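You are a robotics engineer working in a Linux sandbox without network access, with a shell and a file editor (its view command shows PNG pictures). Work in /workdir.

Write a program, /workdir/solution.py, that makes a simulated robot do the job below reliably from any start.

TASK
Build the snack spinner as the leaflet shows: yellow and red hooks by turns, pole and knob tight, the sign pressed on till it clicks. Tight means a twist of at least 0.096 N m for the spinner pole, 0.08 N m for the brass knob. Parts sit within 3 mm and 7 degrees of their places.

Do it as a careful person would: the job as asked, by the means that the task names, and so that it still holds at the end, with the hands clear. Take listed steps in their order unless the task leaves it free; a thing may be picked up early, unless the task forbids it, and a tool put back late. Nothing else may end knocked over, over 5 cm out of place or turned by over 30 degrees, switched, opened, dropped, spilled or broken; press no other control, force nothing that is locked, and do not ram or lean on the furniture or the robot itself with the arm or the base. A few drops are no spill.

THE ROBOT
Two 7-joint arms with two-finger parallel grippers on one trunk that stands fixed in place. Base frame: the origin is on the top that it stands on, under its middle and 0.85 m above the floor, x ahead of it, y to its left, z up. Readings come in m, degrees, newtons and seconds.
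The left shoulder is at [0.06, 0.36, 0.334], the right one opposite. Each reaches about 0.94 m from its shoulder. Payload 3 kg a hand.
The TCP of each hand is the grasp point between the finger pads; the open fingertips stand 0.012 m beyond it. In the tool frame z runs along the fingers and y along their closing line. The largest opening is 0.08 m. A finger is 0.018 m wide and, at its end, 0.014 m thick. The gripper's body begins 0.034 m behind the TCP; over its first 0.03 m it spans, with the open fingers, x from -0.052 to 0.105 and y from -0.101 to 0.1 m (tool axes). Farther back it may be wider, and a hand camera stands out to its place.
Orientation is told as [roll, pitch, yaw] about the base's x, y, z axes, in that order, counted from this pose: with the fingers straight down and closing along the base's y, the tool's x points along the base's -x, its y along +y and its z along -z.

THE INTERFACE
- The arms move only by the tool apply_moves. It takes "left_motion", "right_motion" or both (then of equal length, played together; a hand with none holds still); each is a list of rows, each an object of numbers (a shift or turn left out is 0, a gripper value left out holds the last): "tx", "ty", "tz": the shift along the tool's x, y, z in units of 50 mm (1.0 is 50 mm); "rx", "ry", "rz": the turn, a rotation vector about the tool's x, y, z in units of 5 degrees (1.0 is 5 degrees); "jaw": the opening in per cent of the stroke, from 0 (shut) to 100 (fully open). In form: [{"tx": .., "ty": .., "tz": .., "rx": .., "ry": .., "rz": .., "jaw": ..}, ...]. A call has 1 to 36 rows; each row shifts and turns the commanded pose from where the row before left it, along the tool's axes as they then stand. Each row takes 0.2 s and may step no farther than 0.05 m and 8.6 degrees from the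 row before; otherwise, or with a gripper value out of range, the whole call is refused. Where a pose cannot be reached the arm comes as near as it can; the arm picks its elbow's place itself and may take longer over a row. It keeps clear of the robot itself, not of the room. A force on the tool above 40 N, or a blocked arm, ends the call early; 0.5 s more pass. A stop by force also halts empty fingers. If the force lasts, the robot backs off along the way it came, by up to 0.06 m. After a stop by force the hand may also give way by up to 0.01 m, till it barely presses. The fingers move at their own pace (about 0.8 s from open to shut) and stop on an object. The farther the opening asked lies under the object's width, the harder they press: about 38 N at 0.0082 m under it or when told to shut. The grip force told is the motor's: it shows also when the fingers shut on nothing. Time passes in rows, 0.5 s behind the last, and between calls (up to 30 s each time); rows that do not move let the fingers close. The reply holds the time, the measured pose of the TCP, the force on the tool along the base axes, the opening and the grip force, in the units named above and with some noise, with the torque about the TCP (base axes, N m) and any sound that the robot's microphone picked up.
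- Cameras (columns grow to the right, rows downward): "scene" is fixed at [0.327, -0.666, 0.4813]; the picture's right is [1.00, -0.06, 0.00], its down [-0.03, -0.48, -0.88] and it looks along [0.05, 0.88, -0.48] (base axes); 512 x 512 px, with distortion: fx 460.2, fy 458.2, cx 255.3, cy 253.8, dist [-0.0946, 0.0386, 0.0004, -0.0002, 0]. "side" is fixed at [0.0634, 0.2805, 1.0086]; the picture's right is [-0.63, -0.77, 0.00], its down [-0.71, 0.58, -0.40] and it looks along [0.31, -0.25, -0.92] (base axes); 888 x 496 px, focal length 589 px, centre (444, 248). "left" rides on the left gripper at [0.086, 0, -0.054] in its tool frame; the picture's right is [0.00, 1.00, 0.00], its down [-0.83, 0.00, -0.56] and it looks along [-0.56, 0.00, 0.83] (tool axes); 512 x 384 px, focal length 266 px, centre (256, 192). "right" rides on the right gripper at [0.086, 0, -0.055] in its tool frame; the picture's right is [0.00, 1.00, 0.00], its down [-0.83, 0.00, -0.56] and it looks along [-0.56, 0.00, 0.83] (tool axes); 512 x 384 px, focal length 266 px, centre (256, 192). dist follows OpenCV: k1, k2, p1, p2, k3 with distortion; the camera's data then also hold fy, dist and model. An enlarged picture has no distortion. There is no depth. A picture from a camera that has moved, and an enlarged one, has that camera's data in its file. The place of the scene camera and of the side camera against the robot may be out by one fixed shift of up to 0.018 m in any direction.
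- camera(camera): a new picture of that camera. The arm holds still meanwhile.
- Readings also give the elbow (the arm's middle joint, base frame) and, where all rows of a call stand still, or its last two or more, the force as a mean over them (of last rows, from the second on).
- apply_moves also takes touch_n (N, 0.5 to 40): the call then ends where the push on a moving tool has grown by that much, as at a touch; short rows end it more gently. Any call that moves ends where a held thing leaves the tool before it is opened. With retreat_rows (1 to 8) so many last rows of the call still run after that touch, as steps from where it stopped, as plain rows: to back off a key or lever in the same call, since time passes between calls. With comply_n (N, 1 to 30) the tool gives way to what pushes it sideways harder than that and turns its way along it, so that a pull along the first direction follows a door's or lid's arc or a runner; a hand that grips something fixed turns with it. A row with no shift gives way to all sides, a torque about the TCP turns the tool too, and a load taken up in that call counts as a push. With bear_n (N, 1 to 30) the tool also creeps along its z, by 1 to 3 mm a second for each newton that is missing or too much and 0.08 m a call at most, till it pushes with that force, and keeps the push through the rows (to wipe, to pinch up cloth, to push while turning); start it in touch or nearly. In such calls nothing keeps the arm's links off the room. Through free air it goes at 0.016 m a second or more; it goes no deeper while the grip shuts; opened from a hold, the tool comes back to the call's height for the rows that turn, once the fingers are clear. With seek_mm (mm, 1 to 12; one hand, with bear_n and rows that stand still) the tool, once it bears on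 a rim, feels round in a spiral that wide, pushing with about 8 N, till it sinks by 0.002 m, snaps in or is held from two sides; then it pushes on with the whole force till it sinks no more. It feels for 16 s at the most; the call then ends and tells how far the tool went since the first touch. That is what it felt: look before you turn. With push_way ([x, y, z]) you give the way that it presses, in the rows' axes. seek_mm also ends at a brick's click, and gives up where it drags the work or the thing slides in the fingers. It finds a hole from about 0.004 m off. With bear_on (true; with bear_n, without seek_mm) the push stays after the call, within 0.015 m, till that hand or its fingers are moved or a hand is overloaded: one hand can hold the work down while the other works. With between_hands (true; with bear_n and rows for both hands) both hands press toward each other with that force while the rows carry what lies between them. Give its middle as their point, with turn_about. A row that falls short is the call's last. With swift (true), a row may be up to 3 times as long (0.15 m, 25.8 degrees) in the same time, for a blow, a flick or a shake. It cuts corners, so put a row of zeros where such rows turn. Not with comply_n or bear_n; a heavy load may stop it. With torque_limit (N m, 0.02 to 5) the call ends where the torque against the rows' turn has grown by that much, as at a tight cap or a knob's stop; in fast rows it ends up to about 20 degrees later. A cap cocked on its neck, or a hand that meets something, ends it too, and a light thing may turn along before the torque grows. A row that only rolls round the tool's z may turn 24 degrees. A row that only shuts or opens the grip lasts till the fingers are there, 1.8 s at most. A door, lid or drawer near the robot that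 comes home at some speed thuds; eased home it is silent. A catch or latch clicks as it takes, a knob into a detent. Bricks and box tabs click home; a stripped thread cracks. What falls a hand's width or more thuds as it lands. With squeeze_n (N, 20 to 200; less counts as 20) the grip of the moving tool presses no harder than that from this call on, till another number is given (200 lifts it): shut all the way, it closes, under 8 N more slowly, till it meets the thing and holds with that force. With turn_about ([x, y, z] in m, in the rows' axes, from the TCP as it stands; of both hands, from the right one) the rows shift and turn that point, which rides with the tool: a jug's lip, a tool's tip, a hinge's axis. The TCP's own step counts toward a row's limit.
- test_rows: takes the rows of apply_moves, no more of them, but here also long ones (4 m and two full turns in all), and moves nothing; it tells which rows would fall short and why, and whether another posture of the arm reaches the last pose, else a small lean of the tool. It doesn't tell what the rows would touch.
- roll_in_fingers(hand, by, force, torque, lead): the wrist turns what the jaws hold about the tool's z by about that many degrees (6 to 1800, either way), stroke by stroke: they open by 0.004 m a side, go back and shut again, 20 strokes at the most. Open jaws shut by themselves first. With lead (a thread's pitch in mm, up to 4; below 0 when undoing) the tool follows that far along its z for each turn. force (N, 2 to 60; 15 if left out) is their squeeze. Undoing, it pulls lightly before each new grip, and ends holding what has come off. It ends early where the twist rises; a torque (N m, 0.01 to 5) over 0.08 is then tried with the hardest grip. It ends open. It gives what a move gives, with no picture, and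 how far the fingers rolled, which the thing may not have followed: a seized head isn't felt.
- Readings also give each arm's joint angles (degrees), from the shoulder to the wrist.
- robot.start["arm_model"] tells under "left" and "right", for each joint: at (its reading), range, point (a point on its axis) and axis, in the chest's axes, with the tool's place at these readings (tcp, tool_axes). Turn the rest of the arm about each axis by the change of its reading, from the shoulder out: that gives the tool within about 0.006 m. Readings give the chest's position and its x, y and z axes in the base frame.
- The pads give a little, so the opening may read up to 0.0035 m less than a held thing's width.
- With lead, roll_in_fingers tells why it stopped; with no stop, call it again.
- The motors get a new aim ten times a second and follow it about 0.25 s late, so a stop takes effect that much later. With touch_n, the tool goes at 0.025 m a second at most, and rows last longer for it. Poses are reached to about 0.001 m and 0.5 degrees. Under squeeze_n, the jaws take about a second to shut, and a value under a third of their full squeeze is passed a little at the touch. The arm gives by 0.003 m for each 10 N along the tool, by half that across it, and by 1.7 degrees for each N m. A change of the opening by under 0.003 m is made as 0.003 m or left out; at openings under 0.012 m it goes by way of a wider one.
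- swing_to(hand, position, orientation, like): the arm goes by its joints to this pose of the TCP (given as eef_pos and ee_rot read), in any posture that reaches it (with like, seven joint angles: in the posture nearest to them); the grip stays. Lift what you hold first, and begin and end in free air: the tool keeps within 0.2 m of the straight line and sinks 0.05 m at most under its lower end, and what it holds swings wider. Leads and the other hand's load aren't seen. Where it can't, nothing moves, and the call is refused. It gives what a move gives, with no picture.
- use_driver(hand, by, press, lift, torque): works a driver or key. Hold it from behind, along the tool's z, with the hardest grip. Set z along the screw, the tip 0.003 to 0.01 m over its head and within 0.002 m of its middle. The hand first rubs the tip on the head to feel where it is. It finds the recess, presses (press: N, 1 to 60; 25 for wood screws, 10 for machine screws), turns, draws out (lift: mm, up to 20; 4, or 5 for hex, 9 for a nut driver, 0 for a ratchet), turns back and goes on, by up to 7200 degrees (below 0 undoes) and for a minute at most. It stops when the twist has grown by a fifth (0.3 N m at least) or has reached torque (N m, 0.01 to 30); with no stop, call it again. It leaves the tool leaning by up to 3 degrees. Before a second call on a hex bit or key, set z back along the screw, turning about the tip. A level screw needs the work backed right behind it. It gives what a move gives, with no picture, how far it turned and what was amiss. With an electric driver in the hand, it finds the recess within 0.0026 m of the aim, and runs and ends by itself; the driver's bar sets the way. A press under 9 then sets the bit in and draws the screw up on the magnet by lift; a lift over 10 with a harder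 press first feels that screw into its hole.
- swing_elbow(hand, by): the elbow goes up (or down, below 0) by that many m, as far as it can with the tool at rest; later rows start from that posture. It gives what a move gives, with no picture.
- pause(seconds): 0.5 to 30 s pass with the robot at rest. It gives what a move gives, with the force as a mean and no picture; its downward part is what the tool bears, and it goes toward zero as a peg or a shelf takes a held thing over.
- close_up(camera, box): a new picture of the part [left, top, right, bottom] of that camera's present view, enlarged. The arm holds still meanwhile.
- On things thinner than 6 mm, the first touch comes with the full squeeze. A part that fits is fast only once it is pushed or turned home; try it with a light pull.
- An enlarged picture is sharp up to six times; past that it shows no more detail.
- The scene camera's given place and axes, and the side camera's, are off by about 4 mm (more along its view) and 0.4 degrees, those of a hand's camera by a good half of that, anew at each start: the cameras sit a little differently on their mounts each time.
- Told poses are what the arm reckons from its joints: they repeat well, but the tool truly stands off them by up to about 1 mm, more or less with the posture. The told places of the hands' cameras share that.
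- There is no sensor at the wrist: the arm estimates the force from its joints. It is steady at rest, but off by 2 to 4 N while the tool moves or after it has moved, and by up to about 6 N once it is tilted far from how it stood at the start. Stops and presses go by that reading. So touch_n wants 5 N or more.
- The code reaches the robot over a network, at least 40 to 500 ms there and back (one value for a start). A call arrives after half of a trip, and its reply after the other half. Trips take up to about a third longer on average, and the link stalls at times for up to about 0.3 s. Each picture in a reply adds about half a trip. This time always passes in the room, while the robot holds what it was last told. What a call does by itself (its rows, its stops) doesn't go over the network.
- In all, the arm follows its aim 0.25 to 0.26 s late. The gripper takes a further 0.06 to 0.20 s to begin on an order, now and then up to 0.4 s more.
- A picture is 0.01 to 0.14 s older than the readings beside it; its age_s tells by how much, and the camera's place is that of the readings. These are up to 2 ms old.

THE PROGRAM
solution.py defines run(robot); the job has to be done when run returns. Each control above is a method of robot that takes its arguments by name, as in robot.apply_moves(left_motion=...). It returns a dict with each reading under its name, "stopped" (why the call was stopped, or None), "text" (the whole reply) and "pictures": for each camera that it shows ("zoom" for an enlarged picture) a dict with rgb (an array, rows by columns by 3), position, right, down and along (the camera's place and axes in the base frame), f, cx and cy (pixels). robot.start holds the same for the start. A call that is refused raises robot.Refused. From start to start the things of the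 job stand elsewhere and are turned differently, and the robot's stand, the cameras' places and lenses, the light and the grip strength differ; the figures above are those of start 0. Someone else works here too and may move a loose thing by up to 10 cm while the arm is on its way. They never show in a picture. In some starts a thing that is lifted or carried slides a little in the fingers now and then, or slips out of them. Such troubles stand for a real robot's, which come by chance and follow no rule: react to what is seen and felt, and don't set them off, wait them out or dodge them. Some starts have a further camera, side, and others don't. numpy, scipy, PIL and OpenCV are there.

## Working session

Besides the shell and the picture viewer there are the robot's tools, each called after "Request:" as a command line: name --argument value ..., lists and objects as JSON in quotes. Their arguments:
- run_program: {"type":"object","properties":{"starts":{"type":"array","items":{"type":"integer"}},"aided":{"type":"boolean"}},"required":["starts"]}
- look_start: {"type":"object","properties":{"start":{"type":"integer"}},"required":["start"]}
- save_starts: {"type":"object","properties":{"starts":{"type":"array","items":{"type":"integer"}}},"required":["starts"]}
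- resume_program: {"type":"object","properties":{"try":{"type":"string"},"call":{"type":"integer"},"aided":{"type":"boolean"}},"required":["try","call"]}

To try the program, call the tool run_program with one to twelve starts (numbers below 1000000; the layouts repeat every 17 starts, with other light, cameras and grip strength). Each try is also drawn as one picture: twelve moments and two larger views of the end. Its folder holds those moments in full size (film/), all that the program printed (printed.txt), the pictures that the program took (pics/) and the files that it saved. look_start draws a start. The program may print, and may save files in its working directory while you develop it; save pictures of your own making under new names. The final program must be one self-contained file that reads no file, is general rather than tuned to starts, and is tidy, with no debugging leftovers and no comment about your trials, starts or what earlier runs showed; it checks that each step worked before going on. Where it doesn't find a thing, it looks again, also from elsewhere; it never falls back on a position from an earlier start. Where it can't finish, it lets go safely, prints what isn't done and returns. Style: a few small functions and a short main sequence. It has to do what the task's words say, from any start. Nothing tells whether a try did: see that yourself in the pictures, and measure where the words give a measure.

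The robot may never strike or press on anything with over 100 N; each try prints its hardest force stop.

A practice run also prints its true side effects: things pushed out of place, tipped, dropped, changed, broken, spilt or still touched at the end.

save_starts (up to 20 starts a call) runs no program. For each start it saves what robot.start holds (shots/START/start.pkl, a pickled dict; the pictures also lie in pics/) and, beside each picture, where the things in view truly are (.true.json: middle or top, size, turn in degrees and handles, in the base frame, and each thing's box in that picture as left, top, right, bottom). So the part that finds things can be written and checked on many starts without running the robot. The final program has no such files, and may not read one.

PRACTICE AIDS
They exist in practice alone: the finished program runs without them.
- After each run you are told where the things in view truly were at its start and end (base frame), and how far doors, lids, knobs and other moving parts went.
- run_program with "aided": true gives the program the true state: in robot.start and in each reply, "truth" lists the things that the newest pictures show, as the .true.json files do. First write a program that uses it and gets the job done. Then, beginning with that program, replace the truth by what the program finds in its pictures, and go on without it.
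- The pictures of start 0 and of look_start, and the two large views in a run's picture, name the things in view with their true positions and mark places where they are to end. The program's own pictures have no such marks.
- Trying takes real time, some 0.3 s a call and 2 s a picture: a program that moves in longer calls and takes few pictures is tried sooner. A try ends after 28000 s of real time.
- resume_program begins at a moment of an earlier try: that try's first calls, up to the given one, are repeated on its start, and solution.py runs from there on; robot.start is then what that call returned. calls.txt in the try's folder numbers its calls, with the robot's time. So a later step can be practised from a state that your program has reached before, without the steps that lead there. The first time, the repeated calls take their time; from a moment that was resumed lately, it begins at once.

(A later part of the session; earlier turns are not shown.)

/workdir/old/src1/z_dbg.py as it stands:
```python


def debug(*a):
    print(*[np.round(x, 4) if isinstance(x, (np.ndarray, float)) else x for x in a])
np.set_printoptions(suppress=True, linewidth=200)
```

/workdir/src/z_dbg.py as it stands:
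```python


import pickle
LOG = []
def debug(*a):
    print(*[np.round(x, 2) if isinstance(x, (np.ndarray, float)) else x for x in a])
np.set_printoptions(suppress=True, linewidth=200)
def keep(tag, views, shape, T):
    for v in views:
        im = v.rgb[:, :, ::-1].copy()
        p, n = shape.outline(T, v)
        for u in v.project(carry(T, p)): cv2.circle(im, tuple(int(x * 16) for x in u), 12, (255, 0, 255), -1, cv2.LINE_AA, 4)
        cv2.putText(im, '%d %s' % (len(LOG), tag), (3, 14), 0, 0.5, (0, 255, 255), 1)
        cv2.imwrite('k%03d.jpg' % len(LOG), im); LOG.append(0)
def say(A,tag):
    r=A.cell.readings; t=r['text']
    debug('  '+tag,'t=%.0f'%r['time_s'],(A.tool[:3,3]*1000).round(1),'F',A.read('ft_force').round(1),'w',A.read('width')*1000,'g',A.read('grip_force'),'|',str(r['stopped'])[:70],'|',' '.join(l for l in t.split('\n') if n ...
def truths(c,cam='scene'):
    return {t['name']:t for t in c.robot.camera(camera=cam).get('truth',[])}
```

View /tmp/m.png

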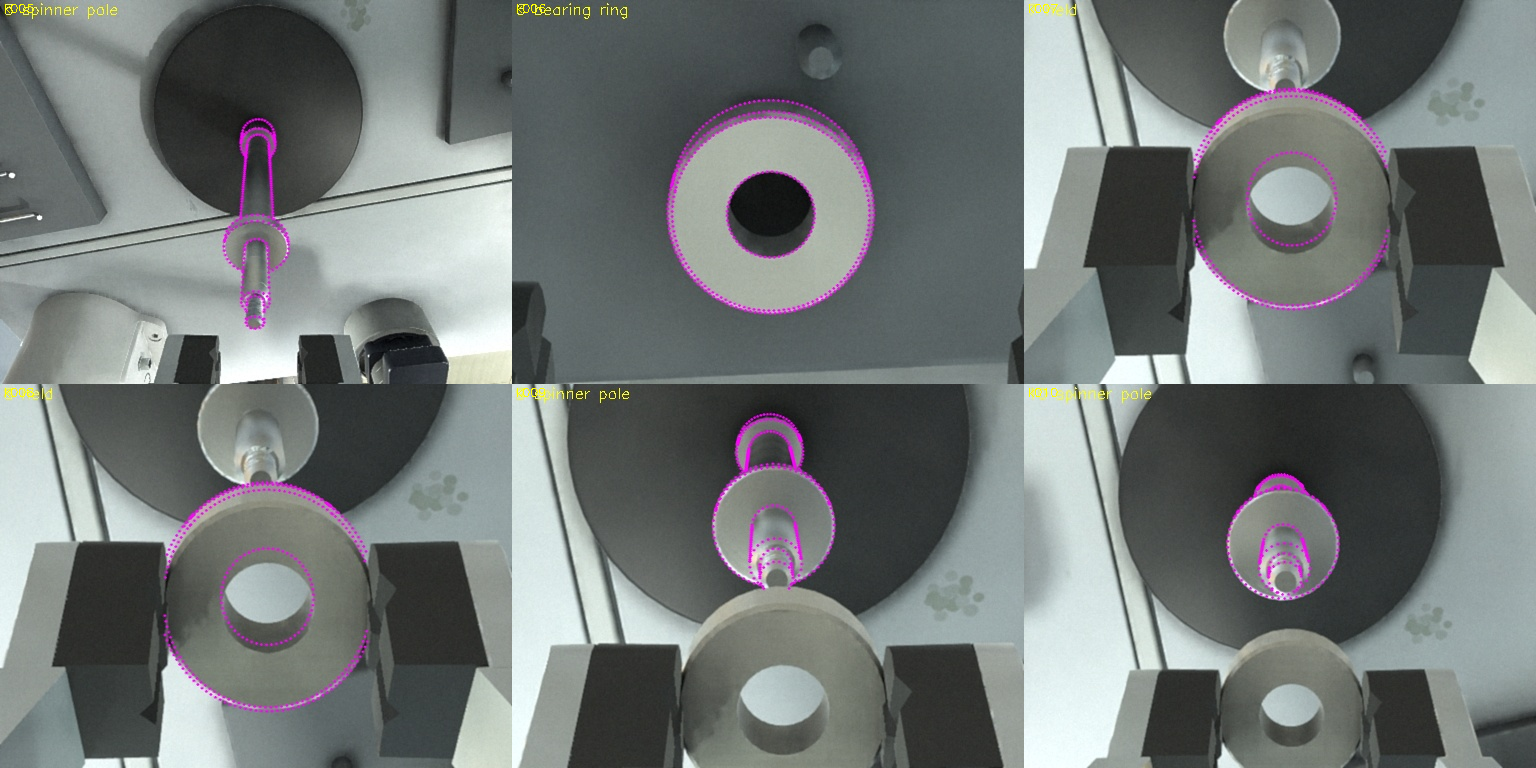

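```bash
cd /workdir && ls && cat mk.sh && cat src/a_geom.py src/b_arm.py
```

```text
base.py
cal.py
cell0.py
dims.py
e1.py
e2.py
e3.py
e4.py
e5.py
err.pkl
fing.py
kin.py
last.sh
logs.py
mk.sh
mont.py
off.py
old
pics
runs
shots
solution.py
src
start0
t.py
tools_sum.py
top.py
cd /workdir; cat src/a_geom.py src/b_arm.py src/c_view.py src/d_parts.py src/e_job.py src/z_dbg.py cell0.py $1 > solution.py
import itertools

import cv2
import numpy as np
from scipy.spatial.transform import Rotation

inv, norm = np.linalg.inv, np.linalg.norm
X, Y, Z = 0, 1, 2
MM = 0.001
RANDOM = np.random.default_rng(0)


class Trouble(Exception):
    """A step did not work out."""


# ---------------------------------------------------------------- poses and solids

def shift(x=0.0, y=0.0, z=0.0):
    T = np.eye(4)
    T[:3, 3] = x, y, z
    return T


def turn(axis, degrees):
    """A turn about a coordinate axis; an array of angles gives a stack of poses."""
    a = np.radians(degrees)
    i, j = (axis + 1) % 3, (axis + 2) % 3
    T = np.zeros(np.shape(a) + (4, 4)) + np.eye(4)
    T[..., i, i] = T[..., j, j] = np.cos(a)
    T[..., j, i], T[..., i, j] = np.sin(a), -np.sin(a)
    return T


def pose(position, rotvec=(0, 0, 0)):
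    T = shift(*position)
    T[:3, :3] = Rotation.from_rotvec(rotvec).as_matrix()
    return T


def rotvec_of(T):
    return Rotation.from_matrix(T[:3, :3]).as_rotvec()


def carry(T, points):
    """Points moved by a pose, or by each of a stack of poses."""
    return np.asarray(points) @ np.swapaxes(T[..., :3, :3], -1, -2) + T[..., None, :3, 3]


def unit(v):
    return v / (norm(v, axis=-1, keepdims=True) + 1e-12)


def heading(v):
    return np.degrees(np.arctan2(v[1], v[0]))


def angle_between(a, b):
    return np.degrees(np.arccos(np.clip(unit(a) @ unit(b), -1, 1)))


def box(xs, ys, zs, at=np.eye(4)):
    low, high = np.array([xs, ys, zs], float).T
    return at @ shift(*(low + high) / 2), (high - low) / 2, False


def bar(xs, ys, zs, at=np.eye(4)):
    """A box given in millimetres."""
    return box(*np.array([xs, ys, zs]) * MM, at)


def rod(radius, z0, z1, at=np.eye(4)):
    """A cylinder along z, given in millimetres."""
    return at @ shift(z=(z0 + z1) / 2 * MM), np.array([radius, radius, (z1 - z0) / 2]) * MM, True


def placed(T, solids):
    return [(T @ at, half, is_round) for at, half, is_round in solids]


def gaps_to(balls, solids):
    """The gap between a set of balls (x, y, z, radius) and each of the solids."""
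    at, half, is_round = map(np.array, zip(*solids))
    back = inv(at)[:, :3].astype(np.float32)
    centres = balls[..., :3].astype(np.float32)
    x, y, z = (abs(centres @ back[:, k, :3].T + back[:, k, 3]) for k in (X, Y, Z))
    sides = [p - h for p, h in zip((np.where(is_round, np.hypot(x, y), x), y, z), half.T.astype(np.float32))]
    sides[Y] = np.where(is_round, sides[X], sides[Y])
    x, y, z = (np.maximum(side, 0) for side in sides)
    outside = np.sqrt(x * x + y * y * ~is_round + z * z)
    return (outside + np.minimum(np.maximum.reduce(sides), 0) - balls[..., 3:]).min(-2)


DOWN = turn(Y, 180)  # the tool with its fingers straight down


# ---------------------------------------------------------------- the arms

UPPER_ARM, FOREARM, WRIST = np.array([[0.0825, 0, 0.316], [-0.0825, 0, 0.384], [-0.088, 0, 0.207]])
CAMERA = shift(0.086, 0, -0.0545) @ turn(Y, -34.15) @ turn(Z, 90)  # x right, y down, z ahead

# Balls (x, y, z, radius) that wrap each link, with some room to spare.
COLUMN_BALLS = [(0, 0, z, 0.066) for z in np.linspace(-0.27, -0.07, 6)] + [(0, 0.06, 0, 0.07), (0, -0.06, 0, 0.07), (0, 0, -0.325, 0.09)]
UPPER_BALLS = [(0, 0, 0.08, 0.08), (0, 0, 0.16, 0.075), (0.03, 0, 0.24, 0.075),
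               (0.0825, 0.05, 0.316, 0.075), (0.0825, -0.05, 0.316, 0.075)]
FORE_BALLS = [(-0.07, 0, 0.07, 0.075), (-0.0825, 0, 0.14, 0.075), (-0.0825, 0, 0.22, 0.085), (-0.0825, 0, 0.3, 0.085)]
WRIST_BALLS = [(0, 0.04, 0, 0.065), (0, -0.04, 0, 0.065), (-0.088, 0, -0.03, 0.06)]
HAND_BALLS = ([(0, y, z, 0.026) for y in np.linspace(-0.082, 0.082, 9) for z in (-0.055, -0.083)]
              + [(-0.039, 0, z, 0.022) for z in (-0.06, -0.08)] + [(0.09, 0, -0.071, 0.026), (0.055, 0, -0.085, 0.015)]
              + [(0, 0, z, 0.052) for z in (-0.14, -0.18, -0.22)] + [(0.05, 0.05, -0.125, 0.03), (0.05, -0.05, -0.125, 0.03)])


LOW_THINGS = box((0, 1), (-1, 1), (0, 0.035))  # whatever may lie on the table


def finger_balls(opening):
    tips = [(x, s * (opening / 2 + y), 0.009, 0.003) for s in (-1, 1) for x in (-0.006, 0.006) for y in (0.003, 0.011)]
    return tips + [(0, s * (opening / 2 + y), z, r) for s in (-1, 1) for y, z, r in ((0.007, 0, 0.01), (0.016, -0.02, 0.014))]


def hand_solids(opening):
    """The fingers and the palm, as far as they may hide things from a camera."""
    solids = [box((-0.021, 0.021), (-0.102, 0.102), (-0.1, -0.034))]
    for side in turn(Z, [0, 180]) @ shift(y=opening / 2):
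        solids += [box((-0.0095, 0.0095), (0, 0.0145), (-0.007, 0.0125), side),
                   box((-0.011, 0.011), (0.006, 0.027), (-0.035, -0.006), side)]
    return solids


def balls_around(solids):
    """Balls strung along the longest side of each solid."""
    balls = []
    for at, half, _ in solids:
        long, radius = half.argmax(), np.sort(half)[1]
        reach = half[long] - radius
        for s in np.linspace(-reach, reach, int(2 * reach / 0.02) + 2):
            balls.append((*(at[:3, 3] + s * at[:3, long]), radius))
    return balls


def moved_balls(T, balls):
    balls = np.asarray(balls, float)
    centres = carry(T, balls[:, :3])
    return np.concatenate([centres, np.broadcast_to(balls[:, 3:], centres.shape[:-1] + (1,))], -1)


def ball_gap(a, b):
    """Least gap between two sets of balls, for each posture."""
    squares = (a[..., :, None, :3] ** 2).sum(-1) + (b[..., None, :, :3] ** 2).sum(-1) - 2 * a[..., :3] @ np.swapaxes(b[..., :3], -1, -2)
    return (np.sqrt(abs(squares)) - a[..., :, None, 3] - b[..., None, :, 3]).min((-1, -2))


def crowding(gaps, wanted):
    """A cost for gaps that are narrower than wanted; it is prohibitive where there is no gap."""
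    return (np.maximum(0, 1 - gaps / wanted) ** 2).sum(-1) + 99 * (gaps.min(-1) <= 0)


class Arm:
    """One arm: its readings, kinematics, path planning and camera."""

    def __init__(self, cell, name):
        model = cell.readings["arm_model"][name]
        self.cell, self.robot, self.name = cell, cell.robot, name
        self.base = shift(*np.add(model["point"][0], cell.readings["chest position"]))
        self.sign = np.sign(model["axis"][0][2])
        self.low, self.high = np.array(model["range"], float).T
        self.camera_error = np.eye(4)
        self.load = []  # the solids that the hand carries, in the tool frame

    def read(self, key):
        return np.array(self.cell.readings[f"{self.name}_{key}"], float)

    @property
    def joints(self):
        return self.read("joint angles")

    @property
    def tool(self):
        roll, pitch, yaw = self.read("ee_rot")
        return shift(*self.read("eef_pos")) @ turn(Z, yaw) @ turn(Y, pitch) @ turn(X, roll) @ DOWN

    @property
    def other(self):
        return next(arm for arm in self.cell.arms if arm is not self)

    def links(self, q):
        """Poses of the upper arm, the forearm, the wrist and the tool."""
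        a, b, c, d, e, f, g = np.moveaxis(q, -1, 0)
        upper = self.base @ turn(Z, self.sign * a) @ turn(Y, b) @ turn(Z, self.sign * c)
        fore = upper @ shift(*UPPER_ARM) @ turn(Y, d)
        wrist = fore @ shift(*FOREARM) @ turn(Z, self.sign * e) @ turn(Y, f)
        return upper, fore, wrist, wrist @ shift(*WRIST) @ turn(Z, self.sign * g)

    def postures(self, tool, step=8.0):
        """All postures that put the tool there, one for every few degrees of the last joint."""
        q7 = np.tile(np.arange(self.low[6], self.high[6], step), 2)
        wrist = inv(self.base) @ tool @ turn(Z, -self.sign * q7) @ shift(*-WRIST)
        span, a, b = wrist[:, :3, 3], norm(UPPER_ARM), norm(FOREARM)
        with np.errstate(invalid="ignore"):
            q4 = np.degrees(np.arccos(((span ** 2).sum(1) - a * a - b * b) / (2 * a * b))) + angle_between(UPPER_ARM, FOREARM)
            in_fore = turn(Y, -q4)[:, :3, :3] @ UPPER_ARM + FOREARM
            in_wrist = np.einsum("nij,ni->nj", wrist[:, :3, :3], span)
            q5 = np.degrees(np.arcsin(-in_wrist[:, 1] / in_fore[:, 0]))
        q5[len(q5) // 2:] = 180 - q5[len(q5) // 2:]
        q6 = np.degrees(np.arctan2(in_fore[:, 0] * np.cos(np.radians(q5)), in_fore[:, 2]) - np.arctan2(in_wrist[:, 0], in_wrist[:, 2]))
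        upper = wrist @ turn(Y, -q6) @ turn(Z, -q5) @ turn(Y, -q4)
        q1, q3 = np.degrees([np.arctan2(upper[:, 1, 2], upper[:, 0, 2]), np.arctan2(upper[:, 2, 1], -upper[:, 2, 0])])
        q2 = np.degrees(np.arccos(np.clip(upper[:, 2, 2], -1, 1)))
        q = np.c_[self.sign * q1, q2, self.sign * q3, q4, self.sign * q5, q6, q7]
        q = np.r_[q, q * [1, -1, 1, 1, 1, 1, 1] + [180, 0, 180, 0, 0, 0, 0]]
        middle = (self.low + self.high) / 2
        q = (q - middle + 180) % 360 - 180 + middle
        return q[self.slack(q) > 4]

    def slack(self, q):
        """Degrees left to the nearest joint limit."""
        return np.minimum(q - self.low, self.high - q).min(-1)

    def balls(self, q, fingers):
        upper, fore, wrist, tool = self.links(q)
        column = self.base @ turn(Z, self.sign * q[..., 0])
        return [moved_balls(T, b) for T, b in ((column, COLUMN_BALLS), (upper, UPPER_BALLS), (fore, FORE_BALLS),
                                               (wrist, WRIST_BALLS), (tool, HAND_BALLS + fingers))]

    def fingers(self):
        """Balls that wrap the fingers and what they carry."""
        return finger_balls(self.read("width")) + balls_around(self.load)

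    def clearance(self, q, fingers, solids, alone=False):
        """How far these postures keep from each solid, from the arm itself and from the other arm."""
        column, upper, fore, wrist, hand = self.balls(q, fingers)
        moving = np.concatenate([upper, fore, wrist, hand], -2)
        other = self.other.balls(self.other.joints, self.other.fingers())
        gaps = [ball_gap(hand, np.concatenate([column, upper], -2)), ball_gap(wrist, column) + 0.01,
                ball_gap(hand, fore[..., :3, :]) + 0.02, ball_gap(moving, other[0] if alone else np.concatenate(other)) - 0.01]
        return np.concatenate([gaps_to(moving, solids), np.stack(gaps, -1)], -1)

    def ease(self, q):
        """A cost that is low for an open posture with the elbow up."""
        elbow = self.links(q)[1][..., :3, 3]
        return (3 * (0.66 - elbow[..., 2]) + 0.6 * np.maximum(0, 1 - self.slack(q) / 20) + (q[..., 4] / 120) ** 2
                + (q[..., 2] / 150) ** 2 + (q[..., 0] / 200) ** 2)

    def choose(self, ways, costs=None, fingers=None, solids=None, alone=False, enough=3):
        """The ways that the arm can follow, best first, each as (cost, index, first posture).

        A way is a list of tool poses with short straight moves between them.
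        """
        fingers, solids = fingers or self.fingers(), solids or self.cell.obstacles()
        costs = np.zeros(len(ways)) if costs is None else np.array(costs, float)
        hand_costs = np.zeros(len(ways))
        for i, way in enumerate(ways):
            steps = np.array([way[0]] + [T for a, b in itertools.pairwise(way) for T in list(between(a, b, 3))[1:]])
            hand_gaps = gaps_to(moved_balls(steps, HAND_BALLS), solids).min(0)
            finger_gaps = gaps_to(moved_balls(steps, fingers), solids).min(0)
            hand_costs[i] = crowding(hand_gaps - 0.003, 0.03) + crowding(finger_gaps, 0.008)
        costs, found = costs + hand_costs, []
        for i in np.argsort(costs, kind="stable"):
            if costs[i] > 50 or (len(found) >= enough and costs[i] + 1 > sorted(found)[enough - 1][0]):
                break
            q = self.postures(ways[i][0])
            first = q = q[np.argsort(self.ease(q))[:14]]
            cost = np.zeros(len(q))
            for k, tool in enumerate(ways[i] if len(q) else ()):
                if k:
                    ahead = np.r_[self.postures(tool), [q[0] + 360]]
                    apart = abs(ahead[None] - q[:, None]).max(-1)
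                    q, cost = ahead[apart.argmin(1)], cost + 99 * (apart.min(1) > 40)
                gaps = self.clearance(q, [], solids, alone)
                cost = np.maximum(cost, self.ease(q) + crowding(gaps, 0.03))
            cost += costs[i] + norm(first - self.joints, axis=1) / 600
            if len(cost) and cost.min() < 50:
                found.append((cost.min(), i, first[cost.argmin()]))
        return sorted(found, key=lambda f: f[0])

    def route(self, goal):
        """Postures that lead to the goal through free air: two random trees, joined and shortened."""
        fingers, solids = self.fingers(), self.cell.obstacles() + [LOW_THINGS]
        ends = np.array([self.joints, goal])
        end_gaps = self.clearance(ends, fingers, solids)

        def free(a, b):
            q = np.linspace(a, b, int(abs(b - a).max() / 2.5) + 2)
            near_ends = end_gaps - 0.002 + 0.0004 * norm(q[:, None] - ends, axis=-1)[..., None]
            return (self.clearance(q, fingers, solids) > np.minimum(margin, near_ends.min(1))).all()

        trees, margin = [[[ends[0]]], [[goal]]], 0.025
        path = list(ends) if free(*ends) else None
        for k in range(1200):
            if path:
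                break
            margin = max(0.01, 0.025 - k / 20000)
            mine, theirs = trees[k % 2], trees[1 - k % 2]
            aim = ends[0] + RANDOM.random() * (goal - ends[0]) + RANDOM.normal(0, 15 + k / 20, 7)
            aim = np.clip(aim, self.low + 6, self.high - 6)
            branch = min(mine, key=lambda b: norm(b[-1] - aim))
            aim = branch[-1] + (aim - branch[-1]) * min(1, RANDOM.uniform(10, 60) / norm(aim - branch[-1]))
            if free(branch[-1], aim):
                mine.append(branch + [aim])
                meet = min(theirs, key=lambda b: norm(b[-1] - aim))
                if free(aim, meet[-1]):
                    path = (mine[-1] + meet[::-1])[::-1 if k % 2 else 1]
        if not path:
            return None
        short = [0]
        while short[-1] < len(path) - 1:
            short.append(next(j for j in range(len(path) - 1, short[-1], -1) if j == short[-1] + 1 or free(path[short[-1]], path[j])))
        return [q for a, b in itertools.pairwise(short)
                for q in np.linspace(path[a], path[b], int(abs(path[b] - path[a])[:6].max() / 50) + 2)[1:]]

    def call(self, control, **arguments):
        self.cell.readings.update(getattr(self.robot, control)(**arguments))
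        return self.cell.readings["stopped"]

    def swing(self, goal):
        """Go to a posture through free air; tell whether the arm got there."""
        for _ in range(3):
            path = self.route(goal)
            if path is None:
                return False
            try:
                for q in path:
                    T = self.links(q)[3]
                    angles = Rotation.from_matrix((T @ DOWN)[:3, :3]).as_euler("xyz", degrees=True)
                    stopped = self.call("swing_to", hand=self.name, position=T[:3, 3].tolist(), orientation=angles.tolist(), like=q.tolist())
                    if stopped:
                        raise Trouble(f"the {self.name} arm was stopped on its way: {stopped}")
                return True
            except self.robot.Refused as e:
                debug("refused", self.name, q.round(), e)
                continue
        return False

    def go(self, ways, costs=None, **limits):
        """Swing to the start of the best of these ways and tell which it was."""
        for _, i, q in self.choose(ways, costs, **limits)[:4]:
            if self.swing(q):
                return i
        raise Trouble(f"the {self.name} arm finds no way to where it is needed")

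    def rows(self, rows, **options):
        return self.call("apply_moves", **{f"{self.name}_motion": rows}, **options)

    def move(self, tool, step=0.03, **options):
        """Go straight to a pose, by rows of at most that step; tell why the move stopped early, if it did."""
        change = inv(self.tool) @ tool
        count = min(36, int(max(norm(change[:3, 3]) / step, norm(rotvec_of(change)) / 0.12)) + 1)
        steps = [inv(a) @ b for a, b in itertools.pairwise(between(np.eye(4), change, count))]
        rows = [np.r_[T[:3, 3] / 0.05, np.degrees(rotvec_of(T)) / 5].tolist() for T in steps]
        return self.rows([dict(zip(("tx", "ty", "tz", "rx", "ry", "rz"), row)) for row in rows], **options)

    def settle(self, tool):
        """Go to a pose in free air and take out what the arm falls short by."""
        for _ in range(4):
            error = inv(self.tool) @ tool
            if norm(error[:3, 3]) < 0.00025 and norm(rotvec_of(error)) < 0.003:
                break
            if self.move(tool):
                raise Trouble(f"the {self.name} hand was stopped: {self.cell.readings['stopped']}")

    def feel(self, tool, force=6):
        """Go slowly to a pose, but stop at a touch; tell how far the tool is short of it."""
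        for _ in range(4):
            before = self.tool
            if not self.move(tool, 0.003, touch_n=force) or norm((self.tool - before)[:3, 3]) < 0.0015:
                break
        return norm((tool - self.tool)[:3, 3])

    def roll(self, degrees, lead=0.0):
        """Turn about the tool's z, following a thread of that lead."""
        count = int(abs(degrees) / 15) + 1
        if self.rows([{"rz": degrees / count / 5, "tz": degrees / count / 360 * lead / 0.05}] * count):
            raise Trouble(f"the {self.name} hand was stopped: {self.cell.readings['stopped']}")

    @property
    def eye(self):
        """Where the hand's camera is."""
        return self.tool @ CAMERA @ self.camera_error

    def picture(self, point=None, radius=None, with_load=True):
        """A picture from the hand's camera; with a point, enlarged so that it just shows that radius round it."""
        if point is None:
            reply = self.robot.camera(camera=self.name)
        else:
            x, y, z = carry(inv(self.eye), [point])[0]
            f, size = self.cell.lens(self.name)
            half = size / 2 * np.clip(f * radius / z / (size[1] / 2), 1 / 6, 1)
            corner = np.clip(size / 2 + f * np.array([x, y]) / z - half, 0, size - 2 * half)
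            reply = self.robot.close_up(camera=self.name, box=[int(v) for v in (*corner, *(corner.astype(int) + 2 * half))])
        screens = [s for arm in self.cell.arms for s in placed(arm.tool, hand_solids(arm.read("width")) + arm.load * with_load)]
        return View(next(iter(reply["pictures"].values())), self.camera_error, screens)

    def jaws(self, opening, squeeze=200):
        self.rows([{"jaw": float(np.clip(opening / 0.08 * 100, 0, 100))}], squeeze_n=squeeze)
        return float(self.read("width"))


def between(a, b, count):
    """Evenly spaced poses from a to b, both included."""
    change = inv(a) @ b
    return (a @ pose(change[:3, 3] * s, rotvec_of(change) * s) for s in np.linspace(0, 1, count + 1))
```

```bash
cd /workdir && cat src/c_view.py src/d_parts.py src/e_job.py src/z_dbg.py
```

```text
# ---------------------------------------------------------------- pictures

class View:
    """A picture with the camera that took it."""

    def __init__(self, picture, camera_error, screens):
        self.rgb, self.blurred, self.screens = picture["rgb"], {}, screens
        self.f, self.centre = picture["f"], np.array([picture["cx"], picture["cy"]]) - 0.5
        told = shift(*picture["position"])
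        told[:3, :3] = Rotation.from_matrix(np.transpose([picture[k] for k in ("right", "down", "along")])).as_matrix()
        self.eye = told @ camera_error

    def project(self, points):
        p = (points - self.eye[:3, 3]) @ self.eye[:3, :3]
        return self.centre + self.f * p[..., :2] / np.maximum(p[..., 2:], 1e-4)

    def rays(self, pixels):
        flat = (np.asarray(pixels, float) - self.centre) / self.f
        return unit(np.concatenate([flat, np.ones(flat.shape[:-1] + (1,))], -1)) @ self.eye[:3, :3].T

    def at_height(self, pixels, z):
        rays = self.rays(pixels)
        return self.eye[:3, 3] + rays * (z - self.eye[2, 3]) / np.minimum(rays[..., 2:], -1e-3)

    def sample(self, pixels, blur):
        if blur not in self.blurred:
            self.blurred[blur] = cv2.GaussianBlur(np.sqrt(self.rgb.astype(np.float32) + 8) * 16, (0, 0), blur)
        pixels = pixels.astype(np.float32)
        return cv2.remap(self.blurred[blur], pixels[..., 0], pixels[..., 1], cv2.INTER_LINEAR, borderMode=cv2.BORDER_REPLICATE)

    def shows(self, points, border=4):
        pixels = self.project(points)
        return ((pixels > border) & (pixels < np.array(self.rgb.shape[1::-1]) - border)).all(-1)


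def hidden(points, eye, solids):
    """Which points lie behind one of the solids, seen from the eye."""
    behind = np.zeros(len(points), bool)
    for at, half, is_round in solids:
        half = half - 0.0001
        p = (points - at[:3, 3]) @ at[:3, :3]
        d = (eye - points) @ at[:3, :3] + 1e-12
        low, high = np.sort([(-half - p) / d, (half - p) / d], 0)
        enter, leave = np.maximum(low.max(1), 0), np.minimum(high.min(1), 1)
        if is_round:
            a, b = (d[:, :2] ** 2).sum(1), (p[:, :2] * d[:, :2]).sum(1)
            root = np.sqrt(np.maximum(b * b - a * ((p[:, :2] ** 2).sum(1) - half[0] ** 2), 0))
            enter, leave = np.maximum(enter, (-b - root) / a), np.minimum(leave, (-b + root) / a)
        behind |= enter < leave
    return behind


def line(a, b, spacing):
    """Points along a straight edge, each followed by the edge's direction."""
    a, b = np.array(a, float), np.array(b, float)
    count = int(norm(b - a) / spacing)
    return np.c_[a + np.outer((np.arange(count) + 0.5) / max(count, 1), b - a), np.tile(unit(b - a), (count, 1))]


def edges_of(solid, eye, spacing):
    """The rims, corners and outline of a solid."""
    at, half, is_round = solid
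    if is_round:
        radius, _, height = half
        a = np.linspace(0, 2 * np.pi, int(2 * np.pi * radius / spacing) + 6, endpoint=False)
        edges = [np.c_[radius * np.cos(a), radius * np.sin(a), z + 0 * a, -np.sin(a), np.cos(a), 0 * a] for z in {-height, height}]
        x, y, _ = carry(inv(at), [eye])[0]
        for side in (-1, 1) if np.hypot(x, y) > radius else ():
            b = np.arctan2(y, x) + side * np.arccos(radius / np.hypot(x, y))
            edges.append(line(*[(radius * np.cos(b), radius * np.sin(b), z) for z in (-height, height)], spacing))
    else:
        corners = sorted(set(itertools.product(*zip(-half, half))))
        edges = [line(a, b, spacing) for a, b in itertools.combinations(corners, 2) if np.count_nonzero(np.subtract(a, b)) == 1]
    edges = np.concatenate(edges)
    return np.c_[carry(at, edges[:, :3]), edges[:, 3:] @ at[:3, :3].T]


class Shape:
    """A part: its solids, and flat marks on them (the mouths of holes) that only add edges."""

    def __init__(self, solids, marks=()):
        self.solids, self.marks = list(solids), list(marks)
        corners = np.concatenate([carry(at, [half, -half]) for at, half, _ in self.solids or self.marks])
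        self.middle, self.radius = (corners.min(0) + corners.max(0)) / 2, np.ptp(corners, axis=0).max() / 2

    def extent(self, T):
        """The middle of the part at that pose, and a radius that takes it in with room to spare."""
        return carry(T, [self.middle])[0], self.radius + 0.012

    def moved(self, T):
        return Shape(placed(T, self.solids), placed(T, self.marks))

    def outline(self, T, view, screens=()):
        """Points on the edges that the view shows (in the part's frame), with the edges' normals in the picture."""
        eye = carry(inv(T), [view.eye[:3, 3]])[0]
        spacing = max(0.0003, 5 * norm(eye - self.middle) / view.f)
        edges = np.concatenate([edges_of(solid, eye, spacing) for solid in self.solids + self.marks])
        points = carry(T, edges[:, :3])
        seen = view.shows(points) & ~hidden(points, view.eye[:3, 3], placed(T, self.solids) + view.screens + list(screens))
        along = unit(view.project(points + 1e-4 * edges[:, 3:] @ T[:3, :3].T) - view.project(points))
        return edges[seen, :3], along[seen, ::-1] * [1, -1]


def find_edges(view, pixels, normals, reach):
    """For each pixel the offset along its normal to the likeliest edge, and how clear that edge is (0 to 1)."""
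    steps = np.arange(-reach - 2, reach + 3) * 1.0
    along = normals[:, ::-1] * [1, -1]
    spots = pixels[:, None] + steps[:, None] * normals[:, None]
    profile = sum(view.sample(spots + s * along[:, None], 0.9 if reach < 8 else 1.4) for s in (-2, 0, 2)) / 3
    slope = norm(profile[:, 2:] - profile[:, :-2], axis=-1) / 2
    left, middle, right = slope[:, :-2], slope[:, 1:-1], slope[:, 2:]
    clear = middle ** 2 / (middle ** 2 + 3.0 ** 2) * (middle >= left) * (middle >= right)
    best = (clear * middle ** 0.25 * np.exp(-(steps[2:-2] / reach) ** 2)).argmax(1)
    pick = np.arange(len(best)), best
    offset = steps[2:-2][best] + 0.5 * (left - right)[pick] / np.minimum((left - 2 * middle + right)[pick], -1e-6)
    return offset, clear[pick]


def fit(shape, T, views, play, reaches=(12, 8, 5, 3, 2, 2), screens=(), prior=None):
    """Refine a part's pose until its edges lie on those in the views.

    play holds how far the part may be from its prior pose: along (m) and about (degrees) its own x, y and z.
    The result is the pose and the share of the edges that were found there.
    """
    prior = T if prior is None else prior
    weight = 1 / np.maximum(np.r_[play[:3], np.radians(play[3:])], 1e-7) ** 2
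    quality = 0.0
    for reach in reaches:
        slopes, gaps, clears = [], [], []
        for view in views:
            points, normals = shape.outline(T, view, screens)
            if len(points) == 0:
                continue
            pixels = view.project(carry(T, points))
            offset, clear = find_edges(view, pixels, normals, reach)
            nudged = view.project(carry(T @ NUDGES, points))
            slopes.append(((nudged - pixels) * normals).sum(-1).T / 1e-6)
            gaps.append(offset)
            clears.append(clear)
        if sum(map(len, gaps)) < 15:
            return T, 0.0
        slopes, gaps, clears = map(np.concatenate, (slopes, gaps, clears))
        away = inv(prior) @ T
        away, step = np.r_[away[:3, 3], rotvec_of(away)], np.zeros(6)
        for scale in reach * np.array([1, 0.6, 0.4, 0.3]):
            trust = 0.2 * clears / (1 + ((gaps - slopes @ step) / scale) ** 2) ** 2
            step = np.linalg.solve(slopes.T * trust @ slopes + np.diag(weight), slopes.T * trust @ gaps - weight * away)
        T = T @ pose(step[:3], step[3:])
        quality = np.mean(clears * np.exp(-(gaps - slopes @ step) ** 2 / 3))
    return T, quality


NUDGES = np.array([pose(v[:3], v[3:]) for v in np.eye(6) * 1e-6])


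def grid(reach, step):
    """Shifts up to that far along x, y and z."""
    axes = [np.arange(-round(r / s), round(r / s) + 1) * s for r, s in np.broadcast(reach, step)]
    return np.array([shift(*p) for p in itertools.product(*axes)])


def search(shape, T, views, poses, blur, screens=(), keep=3):
    """The few of the poses, all near T, at which the part's edges have the most support."""
    score = np.zeros(len(poses))
    for view in views:
        points, normals = shape.outline(T, view, screens)
        few = slice(None, None, len(points) // 200 + 1)
        if len(points):
            pixels = view.project(carry(poses, points[few]))
            step = norm(view.sample(pixels + blur * normals[few], blur) - view.sample(pixels - blur * normals[few], blur), axis=-1)
            score += (step / (step + 30)).mean(1)
    best = []
    for i in np.argsort(-score)[:300]:
        pixels = views[0].project(carry(poses[i], points_round(shape)))
        if all(abs(pixels - other).max() > 3 * blur for _, other in best):
            best.append((poses[i], pixels))
            if len(best) == keep:
                break
    return [T for T, _ in best]


def points_round(shape):
    return [at[:3, 3] for at, _, _ in shape.solids + shape.marks]



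# ---------------------------------------------------------------- the parts

ALL_ROUND = np.arange(0, 360, 15)


def grips(height, tilts, x=0.0):
    """Tool poses from above with the fingertips that many mm over the part's base, each with its cost."""
    return [(shift(x * MM, 0, height * MM + 0.008 * np.cos(a) + 0.009 * abs(np.sin(a))) @ DOWN @ turn(Y, tilt) @ shift(z=-0.004), abs(tilt) / 40)
            for tilt, a in zip(tilts, np.radians(tilts))]


def leaning(tilts, step):
    """Ways to stand upright or to lean to any side."""
    return [np.eye(4)] + [turn(Z, a) @ turn(Y, tilt) @ turn(Z, -a) for tilt in tilts for a in range(0, 360, step)]


class Part:
    """A thing on the table. Its frame has z up as it sits on the spinner, and its origin at its base."""

    def __init__(self, name, shape, rests, width=0.0, holds=(), spins=(0,)):
        self.name, self.shape = name, shape
        self.rests = rests  # the ways it may be turned as it lies about
        self.width, self.holds = width * MM, holds  # where the fingers take it
        self.spins = turn(Z, spins)  # the turns that leave it the same to the fingers
        self.pose = None

    @property
    def solids(self):
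        return [] if self.pose is None else placed(self.pose, self.shape.solids)


FOOT = Shape([rod(85, 0, 16), rod(4, 22, 33.8), rod(3, 33.8, 36)])
POLE = Shape([rod(12.6, 0, 22.5), rod(8, 22.5, 145), rod(13.9, 145, 150), rod(5, 150, 182), rod(3, 182, 191.5)])
RING = Shape([rod(13, 0.6, 7.4), rod(12.4, 0, 8)], [rod(5.5, 8, 8)])
HUB = Shape([rod(29, 0, 22)], [rod(5.45, 22, 22)] + [bar((15, 23), (-4, 4), (22, 22), turn(Z, a)) for a in range(0, 360, 60)])
KNOB = Shape([rod(12.8, 0, 14), rod(13, 14, 29.2), rod(3.27, 29.2, 41)])
HOOK = Shape([bar((-3.75, 46), (-3.5, 3.5), (0, 15.8)), rod(1.5, 46, 95, shift(z=0.008) @ turn(Y, 90)),
              rod(1.5, 0, 14, shift(0.095, 0, 0.008) @ turn(Y, 42))])
SIGN = Shape([rod(7.2, 0, 14.5), bar((-44, 44), (-2.4, 2.4), (14.5, 64))])
PEGS = [(30, -45), (90, 0), (0, 25), (-80, 35), (-80, -35)]
PART_BOARD = Shape([bar((-125, 125), (-75, 75), (0, 10))] + [rod(3.5, 10, 21, shift(x * MM, y * MM)) for x, y in PEGS])
HOOK_BOARD = Shape([bar((-125, 125), (-75, 75), (0, 21))])


# ---------------------------------------------------------------- handling

def above(T, height):
    return shift(z=height) @ T


def locate(part, guess, views, play, screens, reach=0.005):
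    """The pose near the guess at which the views show the part."""
    starts = search(part.shape, guess, views, grid((reach, reach, 0), 0.001) @ guess, 3, screens)
    T, quality = max((fit(part.shape, S, views, play, (8, 5, 3, 2, 2), screens, guess) for S in starts), key=lambda f: f[1])
    D = inv(guess) @ T; debug("  locate", part.name, quality, T[:3, 3] * 1000, D[:3, 3] * 1000, np.degrees(rotvec_of(D)).round(1)); keep(part.name, views, part.shape, T)
    if quality < 0.35:
        raise Trouble(f"the {part.name} is not where it was")
    return T


def plan_grip(cell, part, holds, seats):
    """Bring a hand over the part, such that it can take it and set it on one of the seats."""
    fingers = finger_balls(part.width) + finger_balls(part.width + OPEN_BY)
    solids, options = cell.obstacles(but=part), []
    for arm in cell.arms:
        tries = []
        for hold, cost in holds:
            ends = arm.choose([[above(S @ hold, 0.05), S @ hold] for S in seats], None, fingers, solids, True, 1) if len(seats) else [(0,)]
            tries += [(spin @ hold, cost + ends[0][0]) for spin in part.spins if ends]
        ways = [[above(part.pose @ hold, 0.05), part.pose @ hold] for hold, _ in tries]
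        costs = [cost + 6 * abs(way[1][Z, Y]) for way, (_, cost) in zip(ways, tries)]
        options += [(cost + 0.5 * (arm.name == "left"), arm, tries[i][0], q) for cost, i, q in arm.choose(ways, costs, fingers, solids, True)]
    for cost, arm, hold, q in sorted(options, key=lambda option: option[0])[:6]:
        cell.park(arm.other)
        arm.jaws(part.width + OPEN_BY)
        if arm.swing(q):
            debug("grip", part.name, arm.name, cost, "tilt", angle_between(hold[:3, 2], -np.eye(3)[2]), q.round())
            return arm, hold
    raise Trouble(f"no hand can take the {part.name}")


def reach_for(cell, part, holds, seats=()):
    """Put the open fingers of a hand round the part."""
    arm, hold = plan_grip(cell, part, holds, seats)
    view = arm.picture(*part.shape.extent(part.pose))
    part.pose = locate(part, part.pose, [view], (0.003, 0.003, 0.001, 1, 1, 2), cell.screens(but=part))
    arm.settle(above(part.pose @ hold, 0.025))
    if arm.feel(part.pose @ hold) > 0.002:
        raise Trouble(f"something is in the way at the {part.name}")
    return arm, hold


def take(cell, part, holds, seats):
    """Pick the part up."""
    arm, hold = reach_for(cell, part, holds, seats)
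    width = arm.jaws(0); say(arm, "shut")
    if abs(width - part.width) > 0.003:
        raise Trouble(f"the fingers missed the {part.name}")
    arm.grip, part.pose = inv(hold), None
    arm.move(above(arm.tool, 0.02), 0.005)
    arm.move(above(arm.tool, 0.03))
    arm.load = placed(arm.grip, part.shape.solids)
    return arm


def measure_grip(arm, part):
    """Find how the part really lies in the fingers."""
    T, shape = arm.tool @ arm.grip, part.shape.moved(arm.grip)
    views = [arm.picture(*part.shape.extent(T), with_load=False), arm.picture(T[:3, 3], 0.025, with_load=False)]
    tool, quality = fit(shape, arm.tool, views, (0.003, 0.0003, 0.003, 0.5, 4, 1), (30, 20, 12, 8, 5, 3, 2, 2))
    D = inv(arm.tool) @ tool; debug("  held", part.name, quality, D[:3, 3] * 1000, np.degrees(rotvec_of(D)).round(1)); keep("held", views, shape, tool)
    arm.grip = inv(arm.tool) @ tool @ arm.grip
    arm.load = placed(arm.grip, part.shape.solids)


def set_on(cell, arm, part, base, seats, depth):
    """Lower the held part on to the base part, by that depth from its first touch; seats are in the base's frame."""
    def tool(seat):
        return base.pose @ seat @ inv(arm.grip)

    fingers = finger_balls(part.width) + finger_balls(part.width + OPEN_BY)
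    aside = shift(-0.025)
    ways = [[above(tool(S), depth + 0.045), above(tool(S), depth + 0.012) @ aside, above(tool(S), depth), tool(S)] for S in seats]
    i = arm.go(ways, fingers=fingers)
    measure_grip(arm, part)
    views = []
    for T in (ways[i][0], ways[i][1]):
        arm.move(T)
        views.append(arm.picture(above(base.pose @ seats[i], depth)[:3, 3], 0.035))
    base.pose = locate(base, base.pose, views, (0.003, 0.003, 0.0007, 0.1, 0.1, 3), cell.screens(but=base))
    arm.move(above(tool(seats[i]), depth + 0.012))
    arm.move(above(tool(seats[i]), depth + 0.008))
    for x, y in FEEL_ROUND:
        if lower(arm, shift(x, y) @ base.pose @ seats[i], depth):
            return seats[i]
        arm.move(above(arm.tool, 0.004))
    raise Trouble(f"the {part.name} does not go on to the {base.name}")


FEEL_ROUND = [(0, 0)] + [(r * np.cos(a), r * np.sin(a)) for r, n in ((0.001, 4), (0.002, 8)) for a in np.arange(n) * 2 * np.pi / n]


def lower(arm, seat, depth):
    """Steer the held part's base down on to the seat; tell whether it got there."""
    def error():
        return (seat - arm.tool @ arm.grip)[:3, 3]

    log = []
    for _ in range(14):
        x, y, z = error(); log.append(error() * 1000)
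        if -z < depth - 0.003:
            break
        if arm.move(shift(0.8 * x, 0.8 * y, -0.0015) @ arm.tool, touch_n=6) and error()[Z] - z < 0.0005:
            break
    debug("   ", " ".join("%.1f,%.1f,%.1f" % tuple(e) for e in log))
    if -error()[Z] < depth - 0.002:
        arm.feel(shift(0, 0, error()[Z] - 0.004) @ arm.tool)
    say(arm, "down"); debug("  left", error() * 1000)
    return -error()[Z] < 0.003


def let_go(arm, part):
    part.pose, arm.load = arm.tool @ arm.grip, []
    arm.jaws(part.width + OPEN_BY)
    arm.move(above(arm.tool, 0.05), 0.015)


def screw(cell, part, holds, lead, squeeze):
    arm, hold = reach_for(cell, part, holds)
    start = part.pose @ hold
    ahead, back = arm.cell.readings[f"{arm.name} joints allow a turn about the tool's z of"]
    debug(ahead, back)
    for stroke in range(16):
        arm.jaws(part.width + 0.008)
        arm.roll(-60 if stroke == 0 else -120)
        arm.settle(start @ turn(Z, -60))
        arm.jaws(0, squeeze)
        arm.roll(120, lead)
        twist = float(arm.read("torque")[Z])
        t = truths(cell)
        arm.jaws(part.width + 0.008)
        twist -= float(arm.read("torque")[Z])
        debug("  stroke", stroke, twist, arm.tool[:3, 3] * 1000, arm.joints.round(), [(k, t[k]["yaw"], t[k]["centre"][2]) for k in (part.name, "spinner foot", "spinner pole") if k in t], cell.readings.get("sound"))
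        if twist > 0.12:
            break
        start = start @ shift(z=lead / 3)
    arm.move(above(arm.tool, 0.05), 0.015)


OPEN_BY = 0.014


import pickle
LOG = []
def debug(*a):
    print(*[np.round(x, 2) if isinstance(x, (np.ndarray, float)) else x for x in a])
np.set_printoptions(suppress=True, linewidth=200)
def keep(tag, views, shape, T):
    for v in views:
        im = v.rgb[:, :, ::-1].copy()
        p, n = shape.outline(T, v)
        for u in v.project(carry(T, p)): cv2.circle(im, tuple(int(x * 16) for x in u), 12, (255, 0, 255), -1, cv2.LINE_AA, 4)
        cv2.putText(im, '%d %s' % (len(LOG), tag), (3, 14), 0, 0.5, (0, 255, 255), 1)
        cv2.imwrite('k%03d.jpg' % len(LOG), im); LOG.append(0)
def say(A,tag):
    r=A.cell.readings; t=r['text']
    debug('  '+tag,'t=%.0f'%r['time_s'],(A.tool[:3,3]*1000).round(1),'F',A.read('ft_force').round(1),'w',A.read('width')*1000,'g',A.read('grip_force'),'|',str(r['stopped'])[:70],'|',' '.join(l for l in t.split('\n') if not l.startswith(('left_','right_','time_s','chest','right joints','left joints','stopped in row')))[:200])
def truths(c,cam='scene'):
    return {t['name']:t for t in c.robot.camera(camera=cam).get('truth',[])}
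```

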